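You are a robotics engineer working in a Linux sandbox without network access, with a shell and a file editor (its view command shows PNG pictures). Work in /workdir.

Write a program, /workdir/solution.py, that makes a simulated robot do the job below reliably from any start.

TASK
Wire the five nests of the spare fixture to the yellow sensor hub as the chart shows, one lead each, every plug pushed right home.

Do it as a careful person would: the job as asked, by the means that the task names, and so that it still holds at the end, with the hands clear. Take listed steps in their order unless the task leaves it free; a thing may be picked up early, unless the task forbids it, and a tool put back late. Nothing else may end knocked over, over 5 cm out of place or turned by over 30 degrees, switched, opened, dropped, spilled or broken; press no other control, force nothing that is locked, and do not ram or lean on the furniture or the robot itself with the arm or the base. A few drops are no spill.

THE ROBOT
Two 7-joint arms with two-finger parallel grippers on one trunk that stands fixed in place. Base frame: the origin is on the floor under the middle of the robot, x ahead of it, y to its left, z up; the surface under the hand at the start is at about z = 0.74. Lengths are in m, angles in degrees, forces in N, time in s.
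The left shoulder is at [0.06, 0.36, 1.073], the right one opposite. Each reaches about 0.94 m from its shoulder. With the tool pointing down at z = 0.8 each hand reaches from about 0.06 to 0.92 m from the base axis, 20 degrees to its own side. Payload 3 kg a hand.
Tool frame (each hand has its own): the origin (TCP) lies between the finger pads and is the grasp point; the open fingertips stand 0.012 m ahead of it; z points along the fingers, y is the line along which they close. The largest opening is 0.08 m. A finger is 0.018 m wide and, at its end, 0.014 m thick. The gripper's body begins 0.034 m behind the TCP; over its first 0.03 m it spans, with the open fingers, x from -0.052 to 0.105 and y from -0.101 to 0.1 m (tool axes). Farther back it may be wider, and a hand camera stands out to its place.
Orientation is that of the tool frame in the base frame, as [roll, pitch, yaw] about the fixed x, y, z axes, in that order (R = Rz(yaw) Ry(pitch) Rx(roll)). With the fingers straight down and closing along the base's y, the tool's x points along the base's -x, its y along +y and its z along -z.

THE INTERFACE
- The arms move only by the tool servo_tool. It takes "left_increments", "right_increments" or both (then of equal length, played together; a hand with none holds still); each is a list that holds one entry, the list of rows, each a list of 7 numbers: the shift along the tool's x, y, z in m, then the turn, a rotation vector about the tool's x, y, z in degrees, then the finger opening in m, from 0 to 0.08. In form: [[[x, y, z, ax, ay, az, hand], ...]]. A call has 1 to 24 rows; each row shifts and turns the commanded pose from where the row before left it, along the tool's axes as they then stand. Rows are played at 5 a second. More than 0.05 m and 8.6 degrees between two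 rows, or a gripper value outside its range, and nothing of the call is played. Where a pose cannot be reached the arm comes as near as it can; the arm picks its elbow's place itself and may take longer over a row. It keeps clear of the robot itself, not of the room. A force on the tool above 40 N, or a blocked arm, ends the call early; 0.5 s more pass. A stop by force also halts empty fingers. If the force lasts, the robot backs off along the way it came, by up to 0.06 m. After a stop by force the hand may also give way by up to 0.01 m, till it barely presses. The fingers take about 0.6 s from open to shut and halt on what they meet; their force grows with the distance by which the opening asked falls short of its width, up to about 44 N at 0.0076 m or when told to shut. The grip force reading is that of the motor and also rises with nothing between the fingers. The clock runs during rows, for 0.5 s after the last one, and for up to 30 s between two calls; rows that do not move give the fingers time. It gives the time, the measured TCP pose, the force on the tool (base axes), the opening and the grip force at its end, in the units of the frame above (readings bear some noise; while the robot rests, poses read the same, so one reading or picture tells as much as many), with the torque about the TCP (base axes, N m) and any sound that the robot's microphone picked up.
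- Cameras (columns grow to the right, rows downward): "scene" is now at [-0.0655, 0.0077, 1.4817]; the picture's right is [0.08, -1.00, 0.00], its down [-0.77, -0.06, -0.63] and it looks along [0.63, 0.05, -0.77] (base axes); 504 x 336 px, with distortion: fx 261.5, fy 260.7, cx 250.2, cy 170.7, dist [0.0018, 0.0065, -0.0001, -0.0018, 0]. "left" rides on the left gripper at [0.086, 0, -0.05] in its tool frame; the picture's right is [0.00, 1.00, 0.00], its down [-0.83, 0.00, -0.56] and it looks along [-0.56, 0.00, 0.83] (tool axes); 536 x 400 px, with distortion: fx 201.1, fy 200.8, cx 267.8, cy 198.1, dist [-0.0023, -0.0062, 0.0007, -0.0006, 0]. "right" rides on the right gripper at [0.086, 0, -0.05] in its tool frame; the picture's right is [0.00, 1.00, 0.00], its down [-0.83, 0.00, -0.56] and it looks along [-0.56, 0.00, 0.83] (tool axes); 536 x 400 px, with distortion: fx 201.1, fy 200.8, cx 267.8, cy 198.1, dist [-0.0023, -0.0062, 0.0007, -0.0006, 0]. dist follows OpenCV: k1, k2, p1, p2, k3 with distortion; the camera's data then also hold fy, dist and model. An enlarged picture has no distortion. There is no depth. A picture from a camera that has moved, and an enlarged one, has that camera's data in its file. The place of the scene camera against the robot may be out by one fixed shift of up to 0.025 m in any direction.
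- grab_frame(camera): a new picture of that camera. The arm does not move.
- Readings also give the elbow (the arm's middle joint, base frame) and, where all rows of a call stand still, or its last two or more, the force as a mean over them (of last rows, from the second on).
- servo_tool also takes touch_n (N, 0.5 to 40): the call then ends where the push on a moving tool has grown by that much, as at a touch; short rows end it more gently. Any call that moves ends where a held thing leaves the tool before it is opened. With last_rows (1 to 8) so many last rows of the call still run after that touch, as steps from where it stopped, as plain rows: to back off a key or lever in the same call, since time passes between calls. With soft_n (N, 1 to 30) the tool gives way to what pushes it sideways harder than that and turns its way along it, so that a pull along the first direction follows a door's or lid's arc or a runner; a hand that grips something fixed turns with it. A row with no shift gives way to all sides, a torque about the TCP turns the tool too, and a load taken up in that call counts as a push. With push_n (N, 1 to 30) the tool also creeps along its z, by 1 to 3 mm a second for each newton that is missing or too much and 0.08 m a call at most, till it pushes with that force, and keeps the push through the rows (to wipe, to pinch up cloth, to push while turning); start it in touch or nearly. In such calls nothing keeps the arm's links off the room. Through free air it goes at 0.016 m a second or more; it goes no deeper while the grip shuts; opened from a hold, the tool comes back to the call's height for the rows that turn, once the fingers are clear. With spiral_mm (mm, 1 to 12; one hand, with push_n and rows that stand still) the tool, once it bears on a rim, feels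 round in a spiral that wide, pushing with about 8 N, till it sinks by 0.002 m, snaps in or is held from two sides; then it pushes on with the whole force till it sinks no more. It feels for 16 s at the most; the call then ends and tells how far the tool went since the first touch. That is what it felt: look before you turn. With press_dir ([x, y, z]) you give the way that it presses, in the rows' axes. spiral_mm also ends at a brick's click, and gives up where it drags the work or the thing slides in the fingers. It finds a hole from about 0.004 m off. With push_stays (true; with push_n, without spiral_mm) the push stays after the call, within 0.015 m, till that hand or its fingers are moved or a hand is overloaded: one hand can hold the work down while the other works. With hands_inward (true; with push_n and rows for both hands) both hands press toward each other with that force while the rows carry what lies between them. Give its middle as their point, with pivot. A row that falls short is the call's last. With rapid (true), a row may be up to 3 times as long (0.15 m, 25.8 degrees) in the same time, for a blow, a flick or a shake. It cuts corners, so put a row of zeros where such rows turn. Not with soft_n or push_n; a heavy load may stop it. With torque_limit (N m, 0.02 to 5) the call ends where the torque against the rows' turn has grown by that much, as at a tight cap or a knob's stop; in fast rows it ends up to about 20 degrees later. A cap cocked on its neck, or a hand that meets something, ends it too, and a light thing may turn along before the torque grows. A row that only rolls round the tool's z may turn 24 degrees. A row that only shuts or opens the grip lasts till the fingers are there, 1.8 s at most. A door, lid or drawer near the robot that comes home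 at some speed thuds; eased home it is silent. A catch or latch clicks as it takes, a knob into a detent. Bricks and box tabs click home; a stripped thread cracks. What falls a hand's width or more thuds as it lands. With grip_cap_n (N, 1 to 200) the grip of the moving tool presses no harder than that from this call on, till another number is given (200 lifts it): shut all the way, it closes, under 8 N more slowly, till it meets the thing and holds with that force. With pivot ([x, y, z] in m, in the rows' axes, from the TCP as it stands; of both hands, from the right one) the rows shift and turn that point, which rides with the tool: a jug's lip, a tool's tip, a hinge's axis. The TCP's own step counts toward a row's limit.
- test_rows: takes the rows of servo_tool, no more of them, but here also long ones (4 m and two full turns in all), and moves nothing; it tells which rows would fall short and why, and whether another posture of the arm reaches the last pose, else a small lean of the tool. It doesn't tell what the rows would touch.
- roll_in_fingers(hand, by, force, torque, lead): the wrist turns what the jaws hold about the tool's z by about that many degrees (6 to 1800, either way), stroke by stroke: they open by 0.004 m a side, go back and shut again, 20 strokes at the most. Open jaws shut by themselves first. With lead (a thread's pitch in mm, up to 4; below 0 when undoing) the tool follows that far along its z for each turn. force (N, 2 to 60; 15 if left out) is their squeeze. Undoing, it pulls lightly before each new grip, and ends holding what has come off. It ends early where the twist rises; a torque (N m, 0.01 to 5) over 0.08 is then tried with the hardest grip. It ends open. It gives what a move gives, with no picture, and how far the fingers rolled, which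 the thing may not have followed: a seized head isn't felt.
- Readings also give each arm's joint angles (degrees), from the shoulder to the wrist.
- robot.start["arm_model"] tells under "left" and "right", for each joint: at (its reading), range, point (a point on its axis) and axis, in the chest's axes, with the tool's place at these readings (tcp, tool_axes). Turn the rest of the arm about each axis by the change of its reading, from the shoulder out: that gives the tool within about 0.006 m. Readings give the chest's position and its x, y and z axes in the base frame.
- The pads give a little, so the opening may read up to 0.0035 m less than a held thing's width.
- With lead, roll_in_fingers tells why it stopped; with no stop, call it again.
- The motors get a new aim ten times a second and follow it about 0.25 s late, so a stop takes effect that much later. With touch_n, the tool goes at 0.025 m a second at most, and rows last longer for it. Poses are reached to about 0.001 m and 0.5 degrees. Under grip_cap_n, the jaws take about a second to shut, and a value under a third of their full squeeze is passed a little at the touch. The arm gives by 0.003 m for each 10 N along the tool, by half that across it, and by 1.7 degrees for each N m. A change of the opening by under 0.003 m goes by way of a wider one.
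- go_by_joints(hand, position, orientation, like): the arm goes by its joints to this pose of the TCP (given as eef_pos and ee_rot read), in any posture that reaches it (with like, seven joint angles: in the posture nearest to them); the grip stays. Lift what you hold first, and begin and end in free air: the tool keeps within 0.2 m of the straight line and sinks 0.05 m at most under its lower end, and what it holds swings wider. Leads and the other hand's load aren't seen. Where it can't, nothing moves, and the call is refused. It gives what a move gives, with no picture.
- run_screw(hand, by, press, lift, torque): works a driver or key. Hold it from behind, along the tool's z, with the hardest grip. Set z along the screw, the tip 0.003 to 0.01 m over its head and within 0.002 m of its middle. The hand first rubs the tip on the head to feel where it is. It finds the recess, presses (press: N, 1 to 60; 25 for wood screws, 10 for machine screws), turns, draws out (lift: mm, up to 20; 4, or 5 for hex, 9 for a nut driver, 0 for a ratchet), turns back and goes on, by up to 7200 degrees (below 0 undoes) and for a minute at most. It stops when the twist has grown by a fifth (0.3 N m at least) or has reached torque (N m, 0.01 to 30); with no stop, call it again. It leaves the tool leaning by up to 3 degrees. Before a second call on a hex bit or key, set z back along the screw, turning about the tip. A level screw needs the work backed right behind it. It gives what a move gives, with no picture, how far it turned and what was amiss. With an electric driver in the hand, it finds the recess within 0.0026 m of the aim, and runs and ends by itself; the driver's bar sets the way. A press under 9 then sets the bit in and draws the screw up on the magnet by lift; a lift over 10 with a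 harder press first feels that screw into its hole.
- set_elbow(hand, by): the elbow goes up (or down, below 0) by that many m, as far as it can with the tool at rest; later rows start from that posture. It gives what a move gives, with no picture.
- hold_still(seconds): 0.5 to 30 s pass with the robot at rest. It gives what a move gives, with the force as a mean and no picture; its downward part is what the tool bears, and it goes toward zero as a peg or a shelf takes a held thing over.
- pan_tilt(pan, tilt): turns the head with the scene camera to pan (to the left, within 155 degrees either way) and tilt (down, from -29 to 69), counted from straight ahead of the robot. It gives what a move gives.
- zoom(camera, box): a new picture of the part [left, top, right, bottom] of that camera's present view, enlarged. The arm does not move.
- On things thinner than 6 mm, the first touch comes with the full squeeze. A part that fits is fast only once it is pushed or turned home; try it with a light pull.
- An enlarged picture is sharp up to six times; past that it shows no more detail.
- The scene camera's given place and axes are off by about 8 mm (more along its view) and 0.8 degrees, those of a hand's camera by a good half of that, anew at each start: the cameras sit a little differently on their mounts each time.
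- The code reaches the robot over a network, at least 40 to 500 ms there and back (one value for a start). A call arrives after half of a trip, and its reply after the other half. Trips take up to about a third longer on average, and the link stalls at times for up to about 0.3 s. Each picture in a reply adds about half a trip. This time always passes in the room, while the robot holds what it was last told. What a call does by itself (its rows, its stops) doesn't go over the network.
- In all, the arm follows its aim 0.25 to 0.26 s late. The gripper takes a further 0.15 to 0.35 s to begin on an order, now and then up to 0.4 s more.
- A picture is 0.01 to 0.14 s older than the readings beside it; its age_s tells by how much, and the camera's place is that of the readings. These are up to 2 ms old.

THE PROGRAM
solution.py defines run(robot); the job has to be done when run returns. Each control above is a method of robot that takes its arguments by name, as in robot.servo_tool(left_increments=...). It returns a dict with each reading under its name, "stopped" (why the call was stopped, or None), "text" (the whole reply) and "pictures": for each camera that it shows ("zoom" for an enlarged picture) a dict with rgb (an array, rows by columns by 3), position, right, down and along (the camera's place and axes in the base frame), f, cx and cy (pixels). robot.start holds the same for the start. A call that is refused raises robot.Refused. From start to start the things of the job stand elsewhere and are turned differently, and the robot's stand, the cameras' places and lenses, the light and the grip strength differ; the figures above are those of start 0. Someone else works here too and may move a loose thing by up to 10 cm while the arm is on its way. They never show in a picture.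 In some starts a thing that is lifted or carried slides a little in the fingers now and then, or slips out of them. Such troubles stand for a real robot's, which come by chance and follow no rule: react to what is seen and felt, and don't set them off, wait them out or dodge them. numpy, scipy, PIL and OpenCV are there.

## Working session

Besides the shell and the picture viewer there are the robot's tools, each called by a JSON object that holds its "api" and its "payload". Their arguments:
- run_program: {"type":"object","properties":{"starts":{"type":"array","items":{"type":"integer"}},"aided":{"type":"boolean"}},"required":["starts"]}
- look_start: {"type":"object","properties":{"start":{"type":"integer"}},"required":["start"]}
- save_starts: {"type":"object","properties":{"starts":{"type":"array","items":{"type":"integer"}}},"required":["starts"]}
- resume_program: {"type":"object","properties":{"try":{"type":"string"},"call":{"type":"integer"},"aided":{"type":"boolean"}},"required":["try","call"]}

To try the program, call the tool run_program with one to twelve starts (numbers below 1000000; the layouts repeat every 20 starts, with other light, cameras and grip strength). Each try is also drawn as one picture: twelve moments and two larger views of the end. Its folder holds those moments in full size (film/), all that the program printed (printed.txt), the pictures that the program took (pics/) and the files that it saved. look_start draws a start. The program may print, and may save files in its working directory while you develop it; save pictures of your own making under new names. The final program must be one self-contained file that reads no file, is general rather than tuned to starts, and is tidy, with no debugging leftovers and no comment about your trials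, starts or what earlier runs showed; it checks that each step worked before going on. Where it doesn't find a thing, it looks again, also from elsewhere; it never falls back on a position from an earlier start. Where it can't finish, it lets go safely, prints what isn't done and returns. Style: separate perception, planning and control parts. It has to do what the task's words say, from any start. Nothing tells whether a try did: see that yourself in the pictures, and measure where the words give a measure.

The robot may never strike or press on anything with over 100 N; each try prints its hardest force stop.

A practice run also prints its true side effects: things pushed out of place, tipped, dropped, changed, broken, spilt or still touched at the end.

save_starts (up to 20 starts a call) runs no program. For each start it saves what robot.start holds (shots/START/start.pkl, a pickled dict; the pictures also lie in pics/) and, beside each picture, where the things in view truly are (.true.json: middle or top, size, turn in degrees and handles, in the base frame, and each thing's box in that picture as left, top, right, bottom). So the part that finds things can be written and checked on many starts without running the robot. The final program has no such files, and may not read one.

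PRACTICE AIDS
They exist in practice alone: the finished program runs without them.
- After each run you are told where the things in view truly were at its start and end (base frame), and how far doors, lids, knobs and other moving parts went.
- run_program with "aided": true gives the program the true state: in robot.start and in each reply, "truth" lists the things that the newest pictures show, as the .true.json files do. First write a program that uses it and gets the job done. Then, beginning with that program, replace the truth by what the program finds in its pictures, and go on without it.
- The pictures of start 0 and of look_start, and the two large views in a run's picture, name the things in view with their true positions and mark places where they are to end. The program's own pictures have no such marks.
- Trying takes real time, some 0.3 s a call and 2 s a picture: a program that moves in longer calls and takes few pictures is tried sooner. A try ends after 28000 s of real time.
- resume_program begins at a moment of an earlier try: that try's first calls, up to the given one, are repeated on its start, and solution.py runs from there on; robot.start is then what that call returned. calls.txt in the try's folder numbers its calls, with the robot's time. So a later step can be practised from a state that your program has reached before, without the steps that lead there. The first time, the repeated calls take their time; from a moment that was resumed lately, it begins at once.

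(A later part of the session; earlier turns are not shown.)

```bash
cd /workdir; ls; echo; cat mot.py; echo ------; cat body.py; echo ------; cat geo.py; ls runs; ls runs/012*
```

```text
body.py
geo.py
mont.py
mot.py
pics
runs
shots
solution.py
start0
t_sock.py
tmp

import numpy as np, cv2, pickle, time
from scipy.spatial.transform import Rotation as Rot, Slerp
def rpy(r): return Rot.from_euler('xyz', r, degrees=True).as_matrix()
def log(*a):
    with open('log.txt','a') as f: print(*a,file=f)
DOWN = rpy([180,0,180])
def Rz(a): return Rot.from_euler('z',a,degrees=True).as_matrix()
def Ry(a): return Rot.from_euler('y',a,degrees=True).as_matrix()
def Rx(a): return Rot.from_euler('x',a,degrees=True).as_matrix()
class M:
    def __init__(s, robot):
        s.r=robot; s.last=robot.start; s.gap={'left':.08,'right':.08}; s.n=0; s.cmd={h:s.pose(h) for h in s.gap}
    def pose(s,h):
        return np.array(s.last[h+'_eef_pos']), rpy(s.last[h+'_ee_rot'])
    def rows(s,h,p,R,g,step=.04,ang=7):
        p0,R0=s.cmd[h]
        rv=Rot.from_matrix(R0.T@R).as_rotvec(degrees=True)
        n=int(max(1,np.ceil(np.linalg.norm(p-p0)/step),np.ceil(np.linalg.norm(rv)/ang)))
        out=[];Rc=R0
        for i in range(n):
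            out.append([*(Rc.T@(p-p0)/n),*(rv/n),g]); Rc=Rc@Rot.from_rotvec(rv/n,degrees=True).as_matrix()
        return [[float(x) for x in r] for r in out]
    def go(s,h,p,R=None,g=None,step=.04,ang=7,**kw):
        if g is not None: s.gap[h]=g
        if R is None: R=s.cmd[h][1]
        p=np.array(p,float)
        rows=s.rows(h,p,R,s.gap[h],step,ang)
        for i in range(0,len(rows),24):
            t=time.time()
            s.last=s.r.servo_tool(**{h+'_increments':[rows[i:i+24]]},**kw)
            if s.last['stopped']: break
        s.cmd[h]=(p,R); s.odd()
        if s.last['stopped']: s.wait(); s.cmd[h]=s.pose(h)
        q,Q=s.pose(h)
        log(h,'go',np.round(p,4),'err',np.round(q-p,4),round(np.degrees(Rot.from_matrix(Q.T@R).magnitude()),2),'F',s.last[h+'_wrist_force'],'gap',s.last[h+'_finger_gap'],s.last[h+'_finger_force'],'stop',s.last['stopped'],'t',s.last['time_s'],list(s.last.get('pictures',{})))
        return s.last
    def pic(s,c,name,box=None):
        r=s.r.grab_frame(camera=c) if box is None else s.r.zoom(camera=c,box=box)
        p=list(r['pictures'].values())[0]
        cv2.imwrite(name+'.png',p['rgb'][:,:,::-1]); pickle.dump({k:v for k,v in r.items()},open(name+'.pkl','wb'))
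        return p
    def settle(s,h,p,R=None,**kw):
        s.go(h,p,R,**kw); return s.go(h,p,R)
    def held(s,h,cam=None,name=None):
        r=s.r.grab_frame(camera=cam or h)
        if name: cv2.imwrite(name+'.png',r['pictures'][cam or h]['rgb'][:,:,::-1]); pickle.dump(dict(r,state=s.last),open(name+'.pkl','wb'))
        p,R=s.pose(h)
        T=r['truth']; T=T['things'] if isinstance(T,dict) else T
        P=[t for t in T if t['name']=='sensor plug']
        if not P: print('no plug'); return
        t=min(P,key=lambda t:np.linalg.norm(np.array(t['centre'])-p))
        log('HELD',name,{k:v for k,v in t.items() if k not in('name','box')},'in tool',np.round(1000*R.T@(np.array(t['centre'])-p),1))
        return t
    def wait(s,t=.5):
        s.last=s.r.hold_still(seconds=t); return s.last
    def odd(s):
        for l in s.last['text'].split('\n'):
            if not l.startswith(('time_s','left_','right_','chest','head','left joints','right joints')): log('  TEXT',l)
    def plugs(s,cam,box=None,name=None):
        r=s.r.grab_frame(camera=cam) if box is None else s.r.zoom(camera=cam,box=box)
        p=list(r['pictures'].values())[0]
        if name: cv2.imwrite(name+'.png',p['rgb'][:,:,::-1]); pickle.dump(dict(r,state={k:v for k,v in s.last.items() if k!='pictures'}),open(name+'.pkl','wb'))
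        T=r['truth']; T=T['things'] if isinstance(T,dict) else T
        return [t for t in T if t['name']=='sensor plug']
    def smooth(s,h,p,R=None,g=None,n=None,**kw):
        if g is not None: s.gap[h]=g
        p0,R0=s.cmd[h]
        if R is None: R=R0
        p=np.array(p,float)
        rv=Rot.from_matrix(R0.T@R).as_rotvec(degrees=True)
        need=max(2*np.linalg.norm(p-p0)/.048,2*np.linalg.norm(rv)/8.4,3)
        parts=int(np.ceil(need/24))
        n=int(min(24,max(n or 0,np.ceil(need/parts))))
        t=np.linspace(0,1,n+1);e=t-np.sin(2*np.pi*t)/(2*np.pi)
        for k in range(parts):
            f=(k+e)/parts
            rows=[[*((R0@Rot.from_rotvec(rv*a,degrees=True).as_matrix()).T@(p-p0)*(b-a)),*(rv*(b-a)),s.gap[h]] for a,b in zip(f,f[1:])]
            s.last=s.r.servo_tool(**{h+'_increments':[[[float(x) for x in r] for r in rows]]},**kw)
            s.odd()
            if s.last['stopped']: break
        s.cmd[h]=(p,R)
        if s.last['stopped']: s.wait(); s.cmd[h]=s.pose(h)
        q,Q=s.pose(h)
        log(h,'sm',np.round(p,4),'err',np.round(q-p,4),round(np.degrees(Rot.from_matrix(Q.T@R).magnitude()),2),'F',s.last[h+'_wrist_force'],'gap',s.last[h+'_finger_gap'],'J',s.last[h+'_joint angles'],'t',s.last['time_s'])
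def axis_of(t):
    y=np.radians(t['yaw']);k=np.radians(t['tilt'])
    return np.array([np.sin(y)*np.sin(k),-np.cos(y)*np.sin(k),np.cos(k)])
------
def watch(m,n=6,lo=.76,hi=1.1):
    out=[]
    for k in range(n):
        P=[t for t in m.plugs('scene') if lo<t['centre'][2]<hi]
        out+=[(*t['centre'],t['yaw'],t['tilt']) for t in P]
    log(np.array2string(np.array(out).T,suppress_small=True))
    return np.mean(out,0)
def inhand(m,h,name=None):
    p,R=m.pose(h)
    t=min(m.plugs(h,name=name),key=lambda t:np.linalg.norm(t['centre']-p))
    a=R.T@axis_of(t); a*=np.sign(a[2])
    log('INHAND',h,name,(1000*R.T@(t['centre']-p)).round(1),'theta',np.degrees(np.arctan2(a[0],a[2])).round(1),'side',np.degrees(np.arcsin(a[1])).round(1))

def fine(m,h,p,R):
    for k in range(3):
        m.go(h,p,R); m.wait(); m.cmd[h]=m.pose(h)
        if np.linalg.norm(m.pose(h)[0]-p)<.0003: break
def raw(m,h,rows,**kw):
    m.last=m.r.servo_tool(**{h+'_increments':[rows]},**kw); m.odd()
    log('raw',kw,m.pose(h)[0],m.last[h+'_wrist_force'],m.last['time_s']); m.cmd[h]=m.pose(h)
def run(robot):
    m=M(robot); m.gap['right']=0; m.gap['left']=0; h='left'
    S=np.array([0.4338,0.0200,0.7742])
    R=Ry(-34.5)@DOWN
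    off=R@[.0048,.0003,.0114]
    q=S-off+[0,0,.028]
    m.smooth('right',[0.47,-0.2,1.0],DOWN)
    m.smooth(h,q+[0,0,.02],R)
    dn=[float(x) for x in R.T@[0,0,-1]]
    for dx,dy in [(3,0),(2,0),(1,0),(-1,0),(-2,0),(-3,0),(0,1),(0,2),(0,-1),(0,-2)]:
        p=q+[dx*.001,dy*.001,.003]
        fine(m,h,p,R); p0=m.pose(h)[0]
        m.go(h,p0-[0,0,.008],R,touch_n=4,step=.002)
        log('POKE',dx,dy,((p0-q)*1000).round(1),((m.pose(h)[0]-q)*1000).round(1),m.last['left_wrist_force'])
        m.go(h,p,R)
    inhand(m,h)
    fine(m,h,q+[.003,0,.001],R)
    raw(m,h,[[0]*7]*8,push_n=20,spiral_mm=5,press_dir=dn)
    log('q',q)
    inhand(m,h,'j0')
    raw(m,h,[[0]*7]*8,push_n=28,press_dir=dn)
    inhand(m,h,'j1')
    p=m.pose(h)[0]
    for k in range(1,22):
        m.go(h,p+[0,0,.001*k],R); m.wait()
        log('PULL',k,m.pose(h)[0][2],m.last['left_wrist_force'])
    inhand(m,h,'j2')
------
import numpy as np, cv2, pickle
def load(f):
    d=pickle.load(open(f,'rb')); return list(d['pictures'].values())[0]
def K(p): return np.array([[p['f'],0,p['cx']],[0,p.get('fy',p['f']),p['cy']],[0,0,1.]])
def Rc(p): return np.array([p['right'],p['down'],p['along']],float)
def ray(p,uv):
    n=cv2.undistortPoints(np.array(uv,float).reshape(-1,1,2),K(p),np.array(p.get('dist',[0]*5),float)).reshape(-1,2)
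    d=np.c_[n,np.ones(len(n))]@Rc(p); return d/np.linalg.norm(d,axis=1,keepdims=True)
def onz(p,uv,z):
    d=ray(p,uv); o=np.array(p['position']); return o+d*((z-o[2])/d[:,2])[:,None]
def proj(p,X):
    X=(np.array(X,float).reshape(-1,3)-p['position'])@Rc(p).T
    return cv2.projectPoints(X,np.zeros(3),np.zeros(3),K(p),np.array(p.get('dist',[0]*5),float))[0].reshape(-1,2)
def tri(obs):
    A=0;b=0
    for p,uv in obs:
        d=ray(p,uv)[0];P=np.eye(3)-np.outer(d,d);A=A+P;b=b+P@p['position']
    return np.linalg.solve(A,b)
def ortho(p,z,x0,x1,y0,y1,res):
    xs=np.arange(x1,x0,-res);ys=np.arange(y1,y0,-res)
    X,Y=np.meshgrid(xs,ys,indexing='ij')
    uv=proj(p,np.c_[X.ravel(),Y.ravel(),np.full(X.size,z)]).reshape(*X.shape,2).astype(np.float32)
    return cv2.remap(p['rgb'],uv[...,0],uv[...,1],cv2.INTER_CUBIC)[:,:,::-1].copy()
002_start1
003_start0
004_start0
005_start0
006_start0
007_start0
007_start4
007_start8
008_start0
009_start0
010_start0
011_start0
012_start0
calls.txt
film
film.png
j0.pkl
j0.png
j1.pkl
j1.png
j2.pkl
j2.png
log.txt
pics
printed.txt
solution.py
```

```bash
cd /workdir; cat t_sock.py; cat mont.py; cat runs/012*/log.txt | head -80
```

```text
from geo import *
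from mot import *
from scipy.optimize import least_squares
from scipy.ndimage import map_coordinates, maximum_filter
import sys
def rect(p,z,x0,x1,y0,y1,res):
    xs=np.arange(x0,x1,res);ys=np.arange(y0,y1,res)
    X,Y=np.meshgrid(xs,ys,indexing='ij')
    P=np.c_[X.ravel(),Y.ravel(),np.full(X.size,z)]
    uv=proj(p,P).reshape(*X.shape,2).astype(np.float32)
    return cv2.remap(p['rgb'],uv[...,0],uv[...,1],cv2.INTER_CUBIC).astype(np.float32)
def find(p,c,z=.777):
    res=.001
    x0,y0=c[0]-.15,c[1]-.3
    im=rect(p,z,x0,c[0]+.15,y0,c[1]+.3,res)
    g=np.log(im[...,2]+12)
    gs=cv2.GaussianBlur(g,(0,0),.8)
    n=16;S=[]
    for k in range(n):
        a=2*np.pi*k/n
        f=lambda r:cv2.warpAffine(gs,np.float32([[1,0,-r*np.cos(a)],[0,1,-r*np.sin(a)]]),gs.shape[::-1])
        ring=f(7.5)
        S.append(np.minimum(ring-f(2.5),(ring-f(12))*2))
    S=np.sort(np.array(S),0)[4:9].mean(0)
    pk=np.argwhere((S==maximum_filter(S,9))&(S>.15))
    return [(np.array([x0+i*res,y0+j*res,z]),S[i,j]) for i,j in pk]
def refine(p,c):
    c=c.copy()
    A=np.linspace(0,2*np.pi,48,endpoint=False);r=np.arange(.002,.0135,.00025)
    g=p['rgb'][...,2].astype(float)
    D=np.c_[np.cos(A),np.sin(A),0*A]
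    for it in range(3):
        uv=proj(p,(c+D[:,None]*r[None,:,None]).reshape(-1,3))
        v=map_coordinates(g,uv[:,::-1].T,order=3,prefilter=False,mode='nearest').reshape(len(A),-1)
        dv=np.gradient(v,axis=1)
        E=[]
        for R0,s in((.005,1),(.010,-1)):
            w=np.maximum(s*dv,0)**2*np.exp(-((r-R0)/.002)**2)
            E.append((w*r).sum(1)/(w.sum(1)+1e-9))
        f=lambda q:np.r_[E[0]-q[2]-D[:,:2]@q[:2],E[1]-q[3]-D[:,:2]@q[:2]]*1000
        o=least_squares(f,[0,0,.005,.01],loss='soft_l1',f_scale=.15,x_scale=.001)
        c[:2]+=o.x[:2]
    return c,o.x[2:],np.median(abs(o.fun))
if __name__=='__main__':
  for st,hub in ((0,[.406,.009]),(4,[.442,-.069]),(8,[.471,.042])):
    for h in('left','right'):
        obs=[];pts=[];views=[]
        for k in range(4):
            p=load(f'runs/007_start{st}/{h}{k}.pkl');views.append(p)
            for c,s in find(p,np.array(hub)+[.06,0]):
                c2,rr,e=refine(p,c)
                if e>.25 or s<.2: continue
                j=[i for i,q in enumerate(pts) if np.linalg.norm(q-c2)<.025]
                if not j: pts.append(c2);j=[len(pts)-1]
                obs.append((k,j[0],proj(p,c2)[0],rr,e,s))
        cnt=np.bincount([o[1] for o in obs]);obs=[o for o in obs if cnt[o[1]]>1]
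        def fix(p,q):
            R=Rc(p);p=dict(p);p['position']=p['position']+R.T@q[:3]
            p['right'],p['down'],p['along']=Rot.from_rotvec(q[3:6]).as_matrix()@R;return p
        def f(q):
            V=[fix(p,q) for p in views];P=q[6:].reshape(-1,3)
            return np.r_[np.concatenate([proj(V[o[0]],P[o[1]])[0]-o[2] for o in obs]),q[:3]*20,q[3:6]*10,(P-pts).ravel()*.1]
        o=least_squares(f,np.r_[np.zeros(6),np.ravel(pts)],loss='soft_l1',f_scale=.3,x_scale=.001)
        P=o.x[6:].reshape(-1,3)[cnt>1];P=P[np.lexsort((P[:,1],P[:,0]>hub[0]+.065))]
        cov=np.linalg.inv(o.jac.T@o.jac)*.15**2
        print(st,h,len(obs),'rms px',np.sqrt(np.mean(o.fun[:2*len(obs)]**2)).round(3),'cam',(o.x[:3]*1000).round(1),np.degrees(o.x[3:6]).round(2),'sd',(np.sqrt(np.diag(cov))[:9]*1000).round(2),'r',np.median([b[3] for b in obs],0).round(4))
        print((P.T*1000).round(1))
import sys,cv2,numpy as np
def mont(files,out,cols=3,scale=1.0):
    ims=[cv2.imread(f) if isinstance(f,str) else f for f in files]
    ims=[cv2.resize(i,None,fx=scale,fy=scale,interpolation=cv2.INTER_CUBIC if scale>1 else cv2.INTER_AREA) for i in ims]
    H=max(i.shape[0] for i in ims);W=max(i.shape[1] for i in ims)
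    R=(len(ims)+cols-1)//cols
    c=np.zeros((R*H,min(cols,len(ims))*W,3),np.uint8)
    for k,i in enumerate(ims):
        y,x=(k//cols)*H,(k%cols)*W
        c[y:y+i.shape[0],x:x+i.shape[1]]=i
        if isinstance(files[k],str): cv2.putText(c,files[k].split('/')[-1][:-4],(x+3,y+14),0,.45,(0,0,255),1)
    cv2.imwrite(out,c)
if __name__=='__main__':
    mont(sys.argv[3:],'/workdir/tmp/m.png',int(sys.argv[1]),float(sys.argv[2]))
right sm [ 0.47 -0.2   1.  ] err [ 0.     -0.0013  0.    ] 0.1 F [0.4, 0.3, -0.1] gap 0.0134 J [23.0, -13.0, -1.7, 144.4, -0.7, 48.6, 21.7] t 76.5
left sm [0.4313 0.0197 0.8343] err [0.0006 0.0029 0.0009] 0.32 F [-0.9, 0.1, -0.1] gap 0.014 J [-70.2, -37.3, 118.5, 148.2, -19.7, -8.2, 79.9] t 80.8
left go [0.4343 0.0197 0.8173] err [ 0.0011  0.0023 -0.0009] 0.32 F [0.5, 0.9, -0.4] gap 0.014 43.8 stop None t 81.8 []
left go [0.4343 0.0197 0.8173] err [-0.0005 -0.0002 -0.0001] 0.46 F [-0.4, -0.7, -0.9] gap 0.014 43.9 stop None t 83.6 []
left go [0.4343 0.0197 0.8173] err [ 0.0005 -0.0006  0.001 ] 0.34 F [-0.2, -0.1, 0.0] gap 0.014 44.3 stop None t 85.5 []
  TEXT stopped in row 5 (left hand): the force on the tool changed by as much as was asked; the commanded pose now lies on the row's line, as far along as the tool got
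left go [0.4347 0.0193 0.8101] err [0.0007 0.     0.003 ] 0.39 F [0.7, -0.3, 0.2] gap 0.014 44.6 stop None t 89.5 []
POKE 3 0 [ 3.4 -0.4  3.8] [ 4.1 -0.4 -1.2] [0.7, -0.3, 0.2]
left go [0.4343 0.0197 0.8173] err [-0.0008 -0.0005 -0.    ] 0.29 F [-0.1, -1.0, 0.5] gap 0.014 43.3 stop None t 90.3 []
left go [0.4333 0.0197 0.8173] err [-0.0006 -0.0004  0.0001] 0.28 F [-0.6, 0.9, 0.4] gap 0.014 44.1 stop None t 91.1 []
left go [0.4333 0.0197 0.8173] err [-0.0004  0.0005  0.0001] 0.52 F [-0.5, 0.7, -0.7] gap 0.014 44.3 stop None t 93.0 []
left go [0.4333 0.0197 0.8173] err [ 0.0003 -0.0004 -0.    ] 0.47 F [-0.3, 0.2, -0.6] gap 0.014 43.7 stop None t 94.9 []
  TEXT stopped in row 5 (left hand): the force on the tool changed by as much as was asked; the commanded pose now lies on the row's line, as far along as the tool got
left go [0.4335 0.0193 0.8092] err [0.0005 0.     0.0038] 0.22 F [0.2, -0.2, 0.0] gap 0.014 43.7 stop None t 98.6 []
POKE 2 0 [ 2.2 -0.4  2.9] [ 2.7 -0.4 -1.3] [0.2, -0.2, 0.0]
left go [0.4333 0.0197 0.8173] err [-0.0002  0.0009 -0.0001] 0.39 F [0.1, 0.5, 0.0] gap 0.014 44.2 stop None t 99.4 []
left go [0.4323 0.0197 0.8173] err [-0.0001  0.0009 -0.0004] 0.35 F [0.1, 1.0, -1.0] gap 0.014 44.1 stop None t 100.2 []
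left go [0.4323 0.0197 0.8173] err [-0.0001 -0.0005 -0.0007] 0.42 F [0.0, 0.1, 0.3] gap 0.014 44.5 stop None t 102.1 []
left go [0.4323 0.0197 0.8173] err [ 0.0001 -0.0003 -0.0006] 0.48 F [-0.5, 0.7, 0.1] gap 0.014 43.9 stop None t 104.0 []
  TEXT stopped in row 5 (left hand): the force on the tool changed by as much as was asked; the commanded pose now lies on the row's line, as far along as the tool got
left go [0.4323 0.0194 0.8086] err [-0.0008  0.001   0.0042] 0.3 F [-0.7, 0.0, 0.0] gap 0.014 43.9 stop None t 107.9 []
POKE 1 0 [ 1.  -0.3  2.3] [ 0.2  0.7 -1.5] [-0.7, 0.0, 0.0]
left go [0.4323 0.0197 0.8173] err [-0.0002 -0.001  -0.001 ] 0.3 F [-0.3, -0.1, -0.1] gap 0.014 43.9 stop None t 108.7 []
left go [0.4303 0.0197 0.8173] err [ 0.0009 -0.001  -0.001 ] 0.35 F [-0.1, -0.4, -0.5] gap 0.014 43.9 stop None t 109.4 []
left go [0.4303 0.0197 0.8173] err [-0.0002  0.0014 -0.0001] 0.32 F [0.6, 0.7, -0.1] gap 0.014 43.9 stop None t 111.3 []
left go [0.4303 0.0197 0.8173] err [-0.0001  0.0005  0.0007] 0.42 F [-0.2, -0.5, -0.8] gap 0.014 44.5 stop None t 113.2 []
  TEXT stopped in row 5 (left hand): the force on the tool changed by as much as was asked; the commanded pose now lies on the row's line, as far along as the tool got
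left go [0.4302 0.0203 0.8099] err [ 0.0002 -0.001   0.0031] 0.53 F [0.9, -1.0, 0.4] gap 0.014 44.4 stop None t 117.2 []
POKE -1 0 [-1.1  0.6  3.6] [-0.9 -0.4 -1.3] [0.9, -1.0, 0.4]
left go [0.4303 0.0197 0.8173] err [-0.0003  0.0008 -0.0006] 0.19 F [0.1, 0.7, -0.3] gap 0.014 43.9 stop None t 117.9 []
left go [0.4293 0.0197 0.8173] err [-0.0002  0.0003 -0.0006] 0.19 F [-0.1, 0.5, -1.1] gap 0.014 43.6 stop None t 118.7 []
left go [0.4293 0.0197 0.8173] err [ 0.001  -0.0002  0.0002] 0.59 F [-0.1, -0.6, -0.2] gap 0.014 44.4 stop None t 120.6 []
left go [0.4293 0.0197 0.8173] err [-0.0007 -0.0006  0.0003] 0.19 F [1.1, 0.6, -0.7] gap 0.014 44.2 stop None t 122.5 []
  TEXT stopped in row 5 (left hand): the force on the tool changed by as much as was asked; the commanded pose now lies on the row's line, as far along as the tool got
left go [0.4287 0.0192 0.8095] err [-0.0004  0.      0.003 ] 0.19 F [-0.1, 0.2, 0.2] gap 0.014 43.8 stop None t 126.2 []
POKE -2 0 [-2.6 -0.5  3.2] [-3.  -0.5 -1.8] [-0.1, 0.2, 0.2]
left go [0.4293 0.0197 0.8173] err [0.0005 0.0002 0.0007] 0.35 F [-0.5, -0.7, 0.3] gap 0.014 44.6 stop None t 127.0 []
left go [0.4283 0.0197 0.8173] err [0.0003 0.0011 0.0003] 0.37 F [-0.2, 0.3, -0.3] gap 0.014 44.6 stop None t 127.8 []
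left go [0.4283 0.0197 0.8173] err [ 0.0004 -0.001  -0.    ] 0.25 F [0.4, 0.7, 0.0] gap 0.014 43.6 stop None t 129.7 []
left go [0.4283 0.0197 0.8173] err [-0.0007 -0.0011  0.0001] 0.19 F [0.8, 0.0, 0.4] gap 0.014 44.0 stop None t 131.6 []
  TEXT stopped in row 5 (left hand): the force on the tool changed by as much as was asked; the commanded pose now lies on the row's line, as far along as the tool got
left go [0.4276 0.0186 0.8094] err [-0.0009  0.0007  0.0031] 0.25 F [-1.0, 0.0, 1.4] gap 0.014 43.9 stop None t 135.6 []
POKE -3 0 [-3.7 -1.1  3.1] [-4.6 -0.4 -1.8] [-1.0, 0.0, 1.4]
left go [0.4283 0.0197 0.8173] err [ 0.0008 -0.0004 -0.0001] 0.33 F [-0.1, -0.9, -0.4] gap 0.014 43.7 stop None t 136.4 []
left go [0.4313 0.0207 0.8173] err [ 0.0001  0.0003 -0.0001] 0.28 F [0.2, 0.2, -1.1] gap 0.014 44.0 stop None t 137.2 []
left go [0.4313 0.0207 0.8173] err [ 0.0002  0.0003 -0.    ] 0.35 F [-0.1, 0.1, 0.0] gap 0.014 43.9 stop None t 139.0 []
left go [0.4313 0.0207 0.8173] err [0.0002 0.0001 0.0001] 0.44 F [-0.3, 0.3, -0.4] gap 0.014 44.2 stop None t 140.9 []
  TEXT stopped in row 5 (left hand): the force on the tool changed by as much as was asked; the commanded pose now lies on the row's line, as far along as the tool got
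left go [0.4315 0.0209 0.8093] err [-0.0006 -0.0002  0.0036] 0.22 F [0.5, 0.0, 0.7] gap 0.014 44.4 stop None t 144.7 []
POKE 0 1 [0.2 1.2 3. ] [-0.4  1.  -1.4] [0.5, 0.0, 0.7]
left go [0.4313 0.0207 0.8173] err [-0.0003 -0.0011 -0.0014] 0.45 F [0.2, -0.5, -0.2] gap 0.014 44.2 stop None t 145.5 []
left go [0.4313 0.0217 0.8173] err [-0.0002 -0.001  -0.0014] 0.45 F [-0.1, -0.1, 0.0] gap 0.014 44.0 stop None t 146.3 []
left go [0.4313 0.0217 0.8173] err [0.     0.0004 0.0002] 0.38 F [-0.5, 0.4, 0.5] gap 0.014 43.8 stop None t 148.2 []
left go [0.4313 0.0217 0.8173] err [0.0003 0.0001 0.0002] 0.32 F [0.0, -0.5, -0.3] gap 0.014 43.8 stop None t 150.1 []
  TEXT stopped in row 5 (left hand): the force on the tool changed by as much as was asked; the commanded pose now lies on the row's line, as far along as the tool got
left go [0.4315 0.0217 0.8095] err [0.0003 0.0006 0.0036] 0.22 F [0.0, 0.0, 0.8] gap 0.014 44.1 stop None t 154.0 []
POKE 0 2 [0.2 2.  3.2] [ 0.5  2.6 -1.2] [0.0, 0.0, 0.8]
left go [0.4313 0.0217 0.8173] err [0.0003 0.0007 0.0006] 0.55 F [-1.3, -0.3, 0.2] gap 0.014 44.1 stop None t 154.8 []
left go [0.4313 0.0187 0.8173] err [-0.0002  0.0011  0.0014] 0.38 F [0.6, -0.1, -0.1] gap 0.014 44.5 stop None t 155.6 []
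left go [0.4313 0.0187 0.8173] err [ 0.0009 -0.0012 -0.0006] 0.48 F [-0.1, 0.2, -0.2] gap 0.014 44.1 stop None t 157.5 []
left go [0.4313 0.0187 0.8173] err [-0.0008  0.0002  0.0003] 0.2 F [-0.1, 1.5, 0.1] gap 0.014 44.7 stop None t 159.4 []
  TEXT stopped in row 5 (left hand): the force on the tool changed by as much as was asked; the commanded pose now lies on the row's line, as far along as the tool got
left go [0.4306 0.0186 0.8097] err [-0.0004 -0.0005  0.0031] 0.39 F [-0.1, 0.7, 0.6] gap 0.014 43.4 stop None t 163.2 []
POKE 0 -1 [-0.7 -1.1  3.4] [-1.1 -1.6 -1.5] [-0.1, 0.7, 0.6]
left go [0.4313 0.0187 0.8173] err [ 0.0004  0.0009 -0.0011] 0.42 F [-0.3, -0.1, 0.2] gap 0.014 43.8 stop None t 164.0 []
left go [0.4313 0.0177 0.8173] err [ 0.0005  0.0003 -0.001 ] 0.33 F [0.1, -0.5, -0.3] gap 0.014 44.3 stop None t 164.8 []
left go [0.4313 0.0177 0.8173] err [ 0.0007 -0.001  -0.    ] 0.18 F [0.6, 0.2, 0.7] gap 0.014 44.0 stop None t 166.7 []
left go [0.4313 0.0177 0.8173] err [0.0004 0.0006 0.0007] 0.46 F [0.2, -0.2, -0.7] gap 0.014 44.5 stop None t 168.6 []
  TEXT stopped in row 5 (left hand): the force on the tool changed by as much as was asked; the commanded pose now lies on the row's line, as far along as the tool got
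left go [0.4317 0.0183 0.8099] err [-0.0013  0.0004  0.003 ] 0.27 F [-0.3, 0.0, -0.8] gap 0.014 44.0 stop None t 172.4 []
POKE 0 -2 [ 0.4 -1.4  3.6] [-0.9 -1.  -1.4] [-0.3, 0.0, -0.8]
left go [0.4313 0.0177 0.8173] err [ 0.0004 -0.0003 -0.0007] 0.18 F [-0.1, 0.1, 0.8] gap 0.014 44.2 stop None t 173.2 []
INHAND left None [ 2.5  0.6 11.2] theta 42.3 side -2.0
left go [0.4343 0.0197 0.8153] err [ 0.      0.     -0.0004] 0.41 F [-0.1, 0.9, -0.9] gap 0.014 43.8 stop None t 174.1 []
left go [0.4343 0.0197 0.8153] err [-0.0006  0.0002  0.0003] 0.2 F [1.0, 0.4, 0.4] gap 0.014 43.9 stop None t 176.0 []
left go [0.4343 0.0197 0.8153] err [ 0.0008  0.0004 -0.001 ] 0.34 F [0.1, 0.5, -0.6] gap 0.014 44.4 stop None t 177.9 []
  TEXT the left tool went since the first touch: [-0.0051, 0.0012, -0.0005]
raw {'push_n': 20, 'spiral_mm': 5, 'press_dir': [0.5664062369248328, -1.7029110840565534e-16, 0.8241261886220157]} [0.4297 0.021  0.8125] [-3.3, -3.5, 8.8] 196.2
q [0.43129877 0.0197     0.81431379]
INHAND left j0 [ 1.5  0.1 11.7] theta 42.1 side -1.6
```

```bash
cd /workdir; tail -n +81 runs/012*/log.txt | cut -c1-200 | grep -v "^left go"; python mont.py 3 1.2 runs/012_start0/j0.png runs/012_start0/j1.png runs/012_start0/j2.png; cat runs/012_start0/printed.txt | tail -30; cat runs/011_start0/solution.py | sed -n '/^def watch/,$p'
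```

```text
raw {'push_n': 28, 'press_dir': [0.5664062369248328, -1.7029110840565534e-16, 0.8241261886220157]} [0.4298 0.0211 0.8123] [-3.7, 0.8, 29.2] 198.6
INHAND left j1 [ 2.1  0.  12.3] theta 42.4 side -1.5
PULL 1 0.8125 [-2.3, -0.2, 27.6]
PULL 2 0.8125 [-3.2, 0.7, 23.0]
PULL 3 0.8125 [-2.4, -0.9, 21.1]
PULL 4 0.8126 [-2.1, -1.7, 18.8]
PULL 5 0.8126 [-2.3, -1.9, 14.8]
PULL 6 0.8126 [-2.1, 1.3, 13.9]
PULL 7 0.8128 [0.2, -1.1, 6.7]
PULL 8 0.8128 [0.7, 0.6, 4.7]
PULL 9 0.813 [0.1, 0.2, 0.8]
PULL 10 0.8129 [0.0, 0.7, 0.7]
PULL 11 0.8139 [0.3, 0.4, -0.1]
PULL 12 0.8158 [1.6, -0.2, -0.5]
PULL 13 0.8158 [0.2, -0.8, 0.1]
PULL 14 0.8169 [-1.7, -0.4, 0.1]
PULL 15 0.8178 [0.6, 0.2, -0.3]
PULL 16 0.8187 [0.4, 0.1, -0.3]
PULL 17 0.8201 [-0.9, -0.4, -1.1]
PULL 18 0.821 [-0.3, 0.3, -0.4]
PULL 19 0.822 [0.1, 0.3, -0.7]
PULL 20 0.8226 [-0.9, 0.0, -0.6]
PULL 21 0.824 [0.2, 1.0, 0.0]
INHAND left j2 [ 2.4  0.3 11.6] theta 40.9 side -2.4
def watch(m,n=6,lo=.76,hi=1.1):
    out=[]
    for k in range(n):
        P=[t for t in m.plugs('scene') if lo<t['centre'][2]<hi]
        out+=[(*t['centre'],t['yaw'],t['tilt']) for t in P]
    log(np.array2string(np.array(out).T,suppress_small=True))
    return np.mean(out,0)
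def inhand(m,h,name=None):
    p,R=m.pose(h)
    t=min(m.plugs(h,name=name),key=lambda t:np.linalg.norm(t['centre']-p))
    a=R.T@axis_of(t); a*=np.sign(a[2])
    log('INHAND',h,name,(1000*R.T@(t['centre']-p)).round(1),'theta',np.degrees(np.arctan2(a[0],a[2])).round(1),'side',np.degrees(np.arcsin(a[1])).round(1))
def run(robot):
    m=M(robot); m.gap['right']=0
    m.wait(10)
    w=watch(m,8)
    c=w[:3]
    Rl=Rz(-50)@Ry(-32)@DOWN
    g=c+[0,0,.010]-Rl[:,2]*0.003
    back=Rz(-50)@[-1,0,0]; side=Rl[:,1]
    m.smooth('left',g+back*.06+side*.024,Rl);m.wait()
    inhand(m,'left','i0')
    m.smooth('left',g+side*.024,Rl,n=10)
    inhand(m,'left','i1')
    m.smooth('left',g,Rl,g=.032,n=8)
    inhand(m,'left','i2')
    m.smooth('left',g,Rl,g=.0,n=4)
    inhand(m,'left','i3')
    m.smooth('right',[0.5,-0.22,1.22],n=14)
    inhand(m,'left','i4')
    m.plugs('scene',[150,20,400,190],name='i4s')
    m.smooth('left',[0.5,0.08,1.15],Ry(-32)@DOWN)
    m.smooth('right',[0.5,-0.22,1.1],Rz(60)@Ry(-30)@DOWN)
    inhand(m,'left','i5')
    m.plugs('right',name='i5r')
    m.plugs('right',[168,130,368,280],name='i5z')
```

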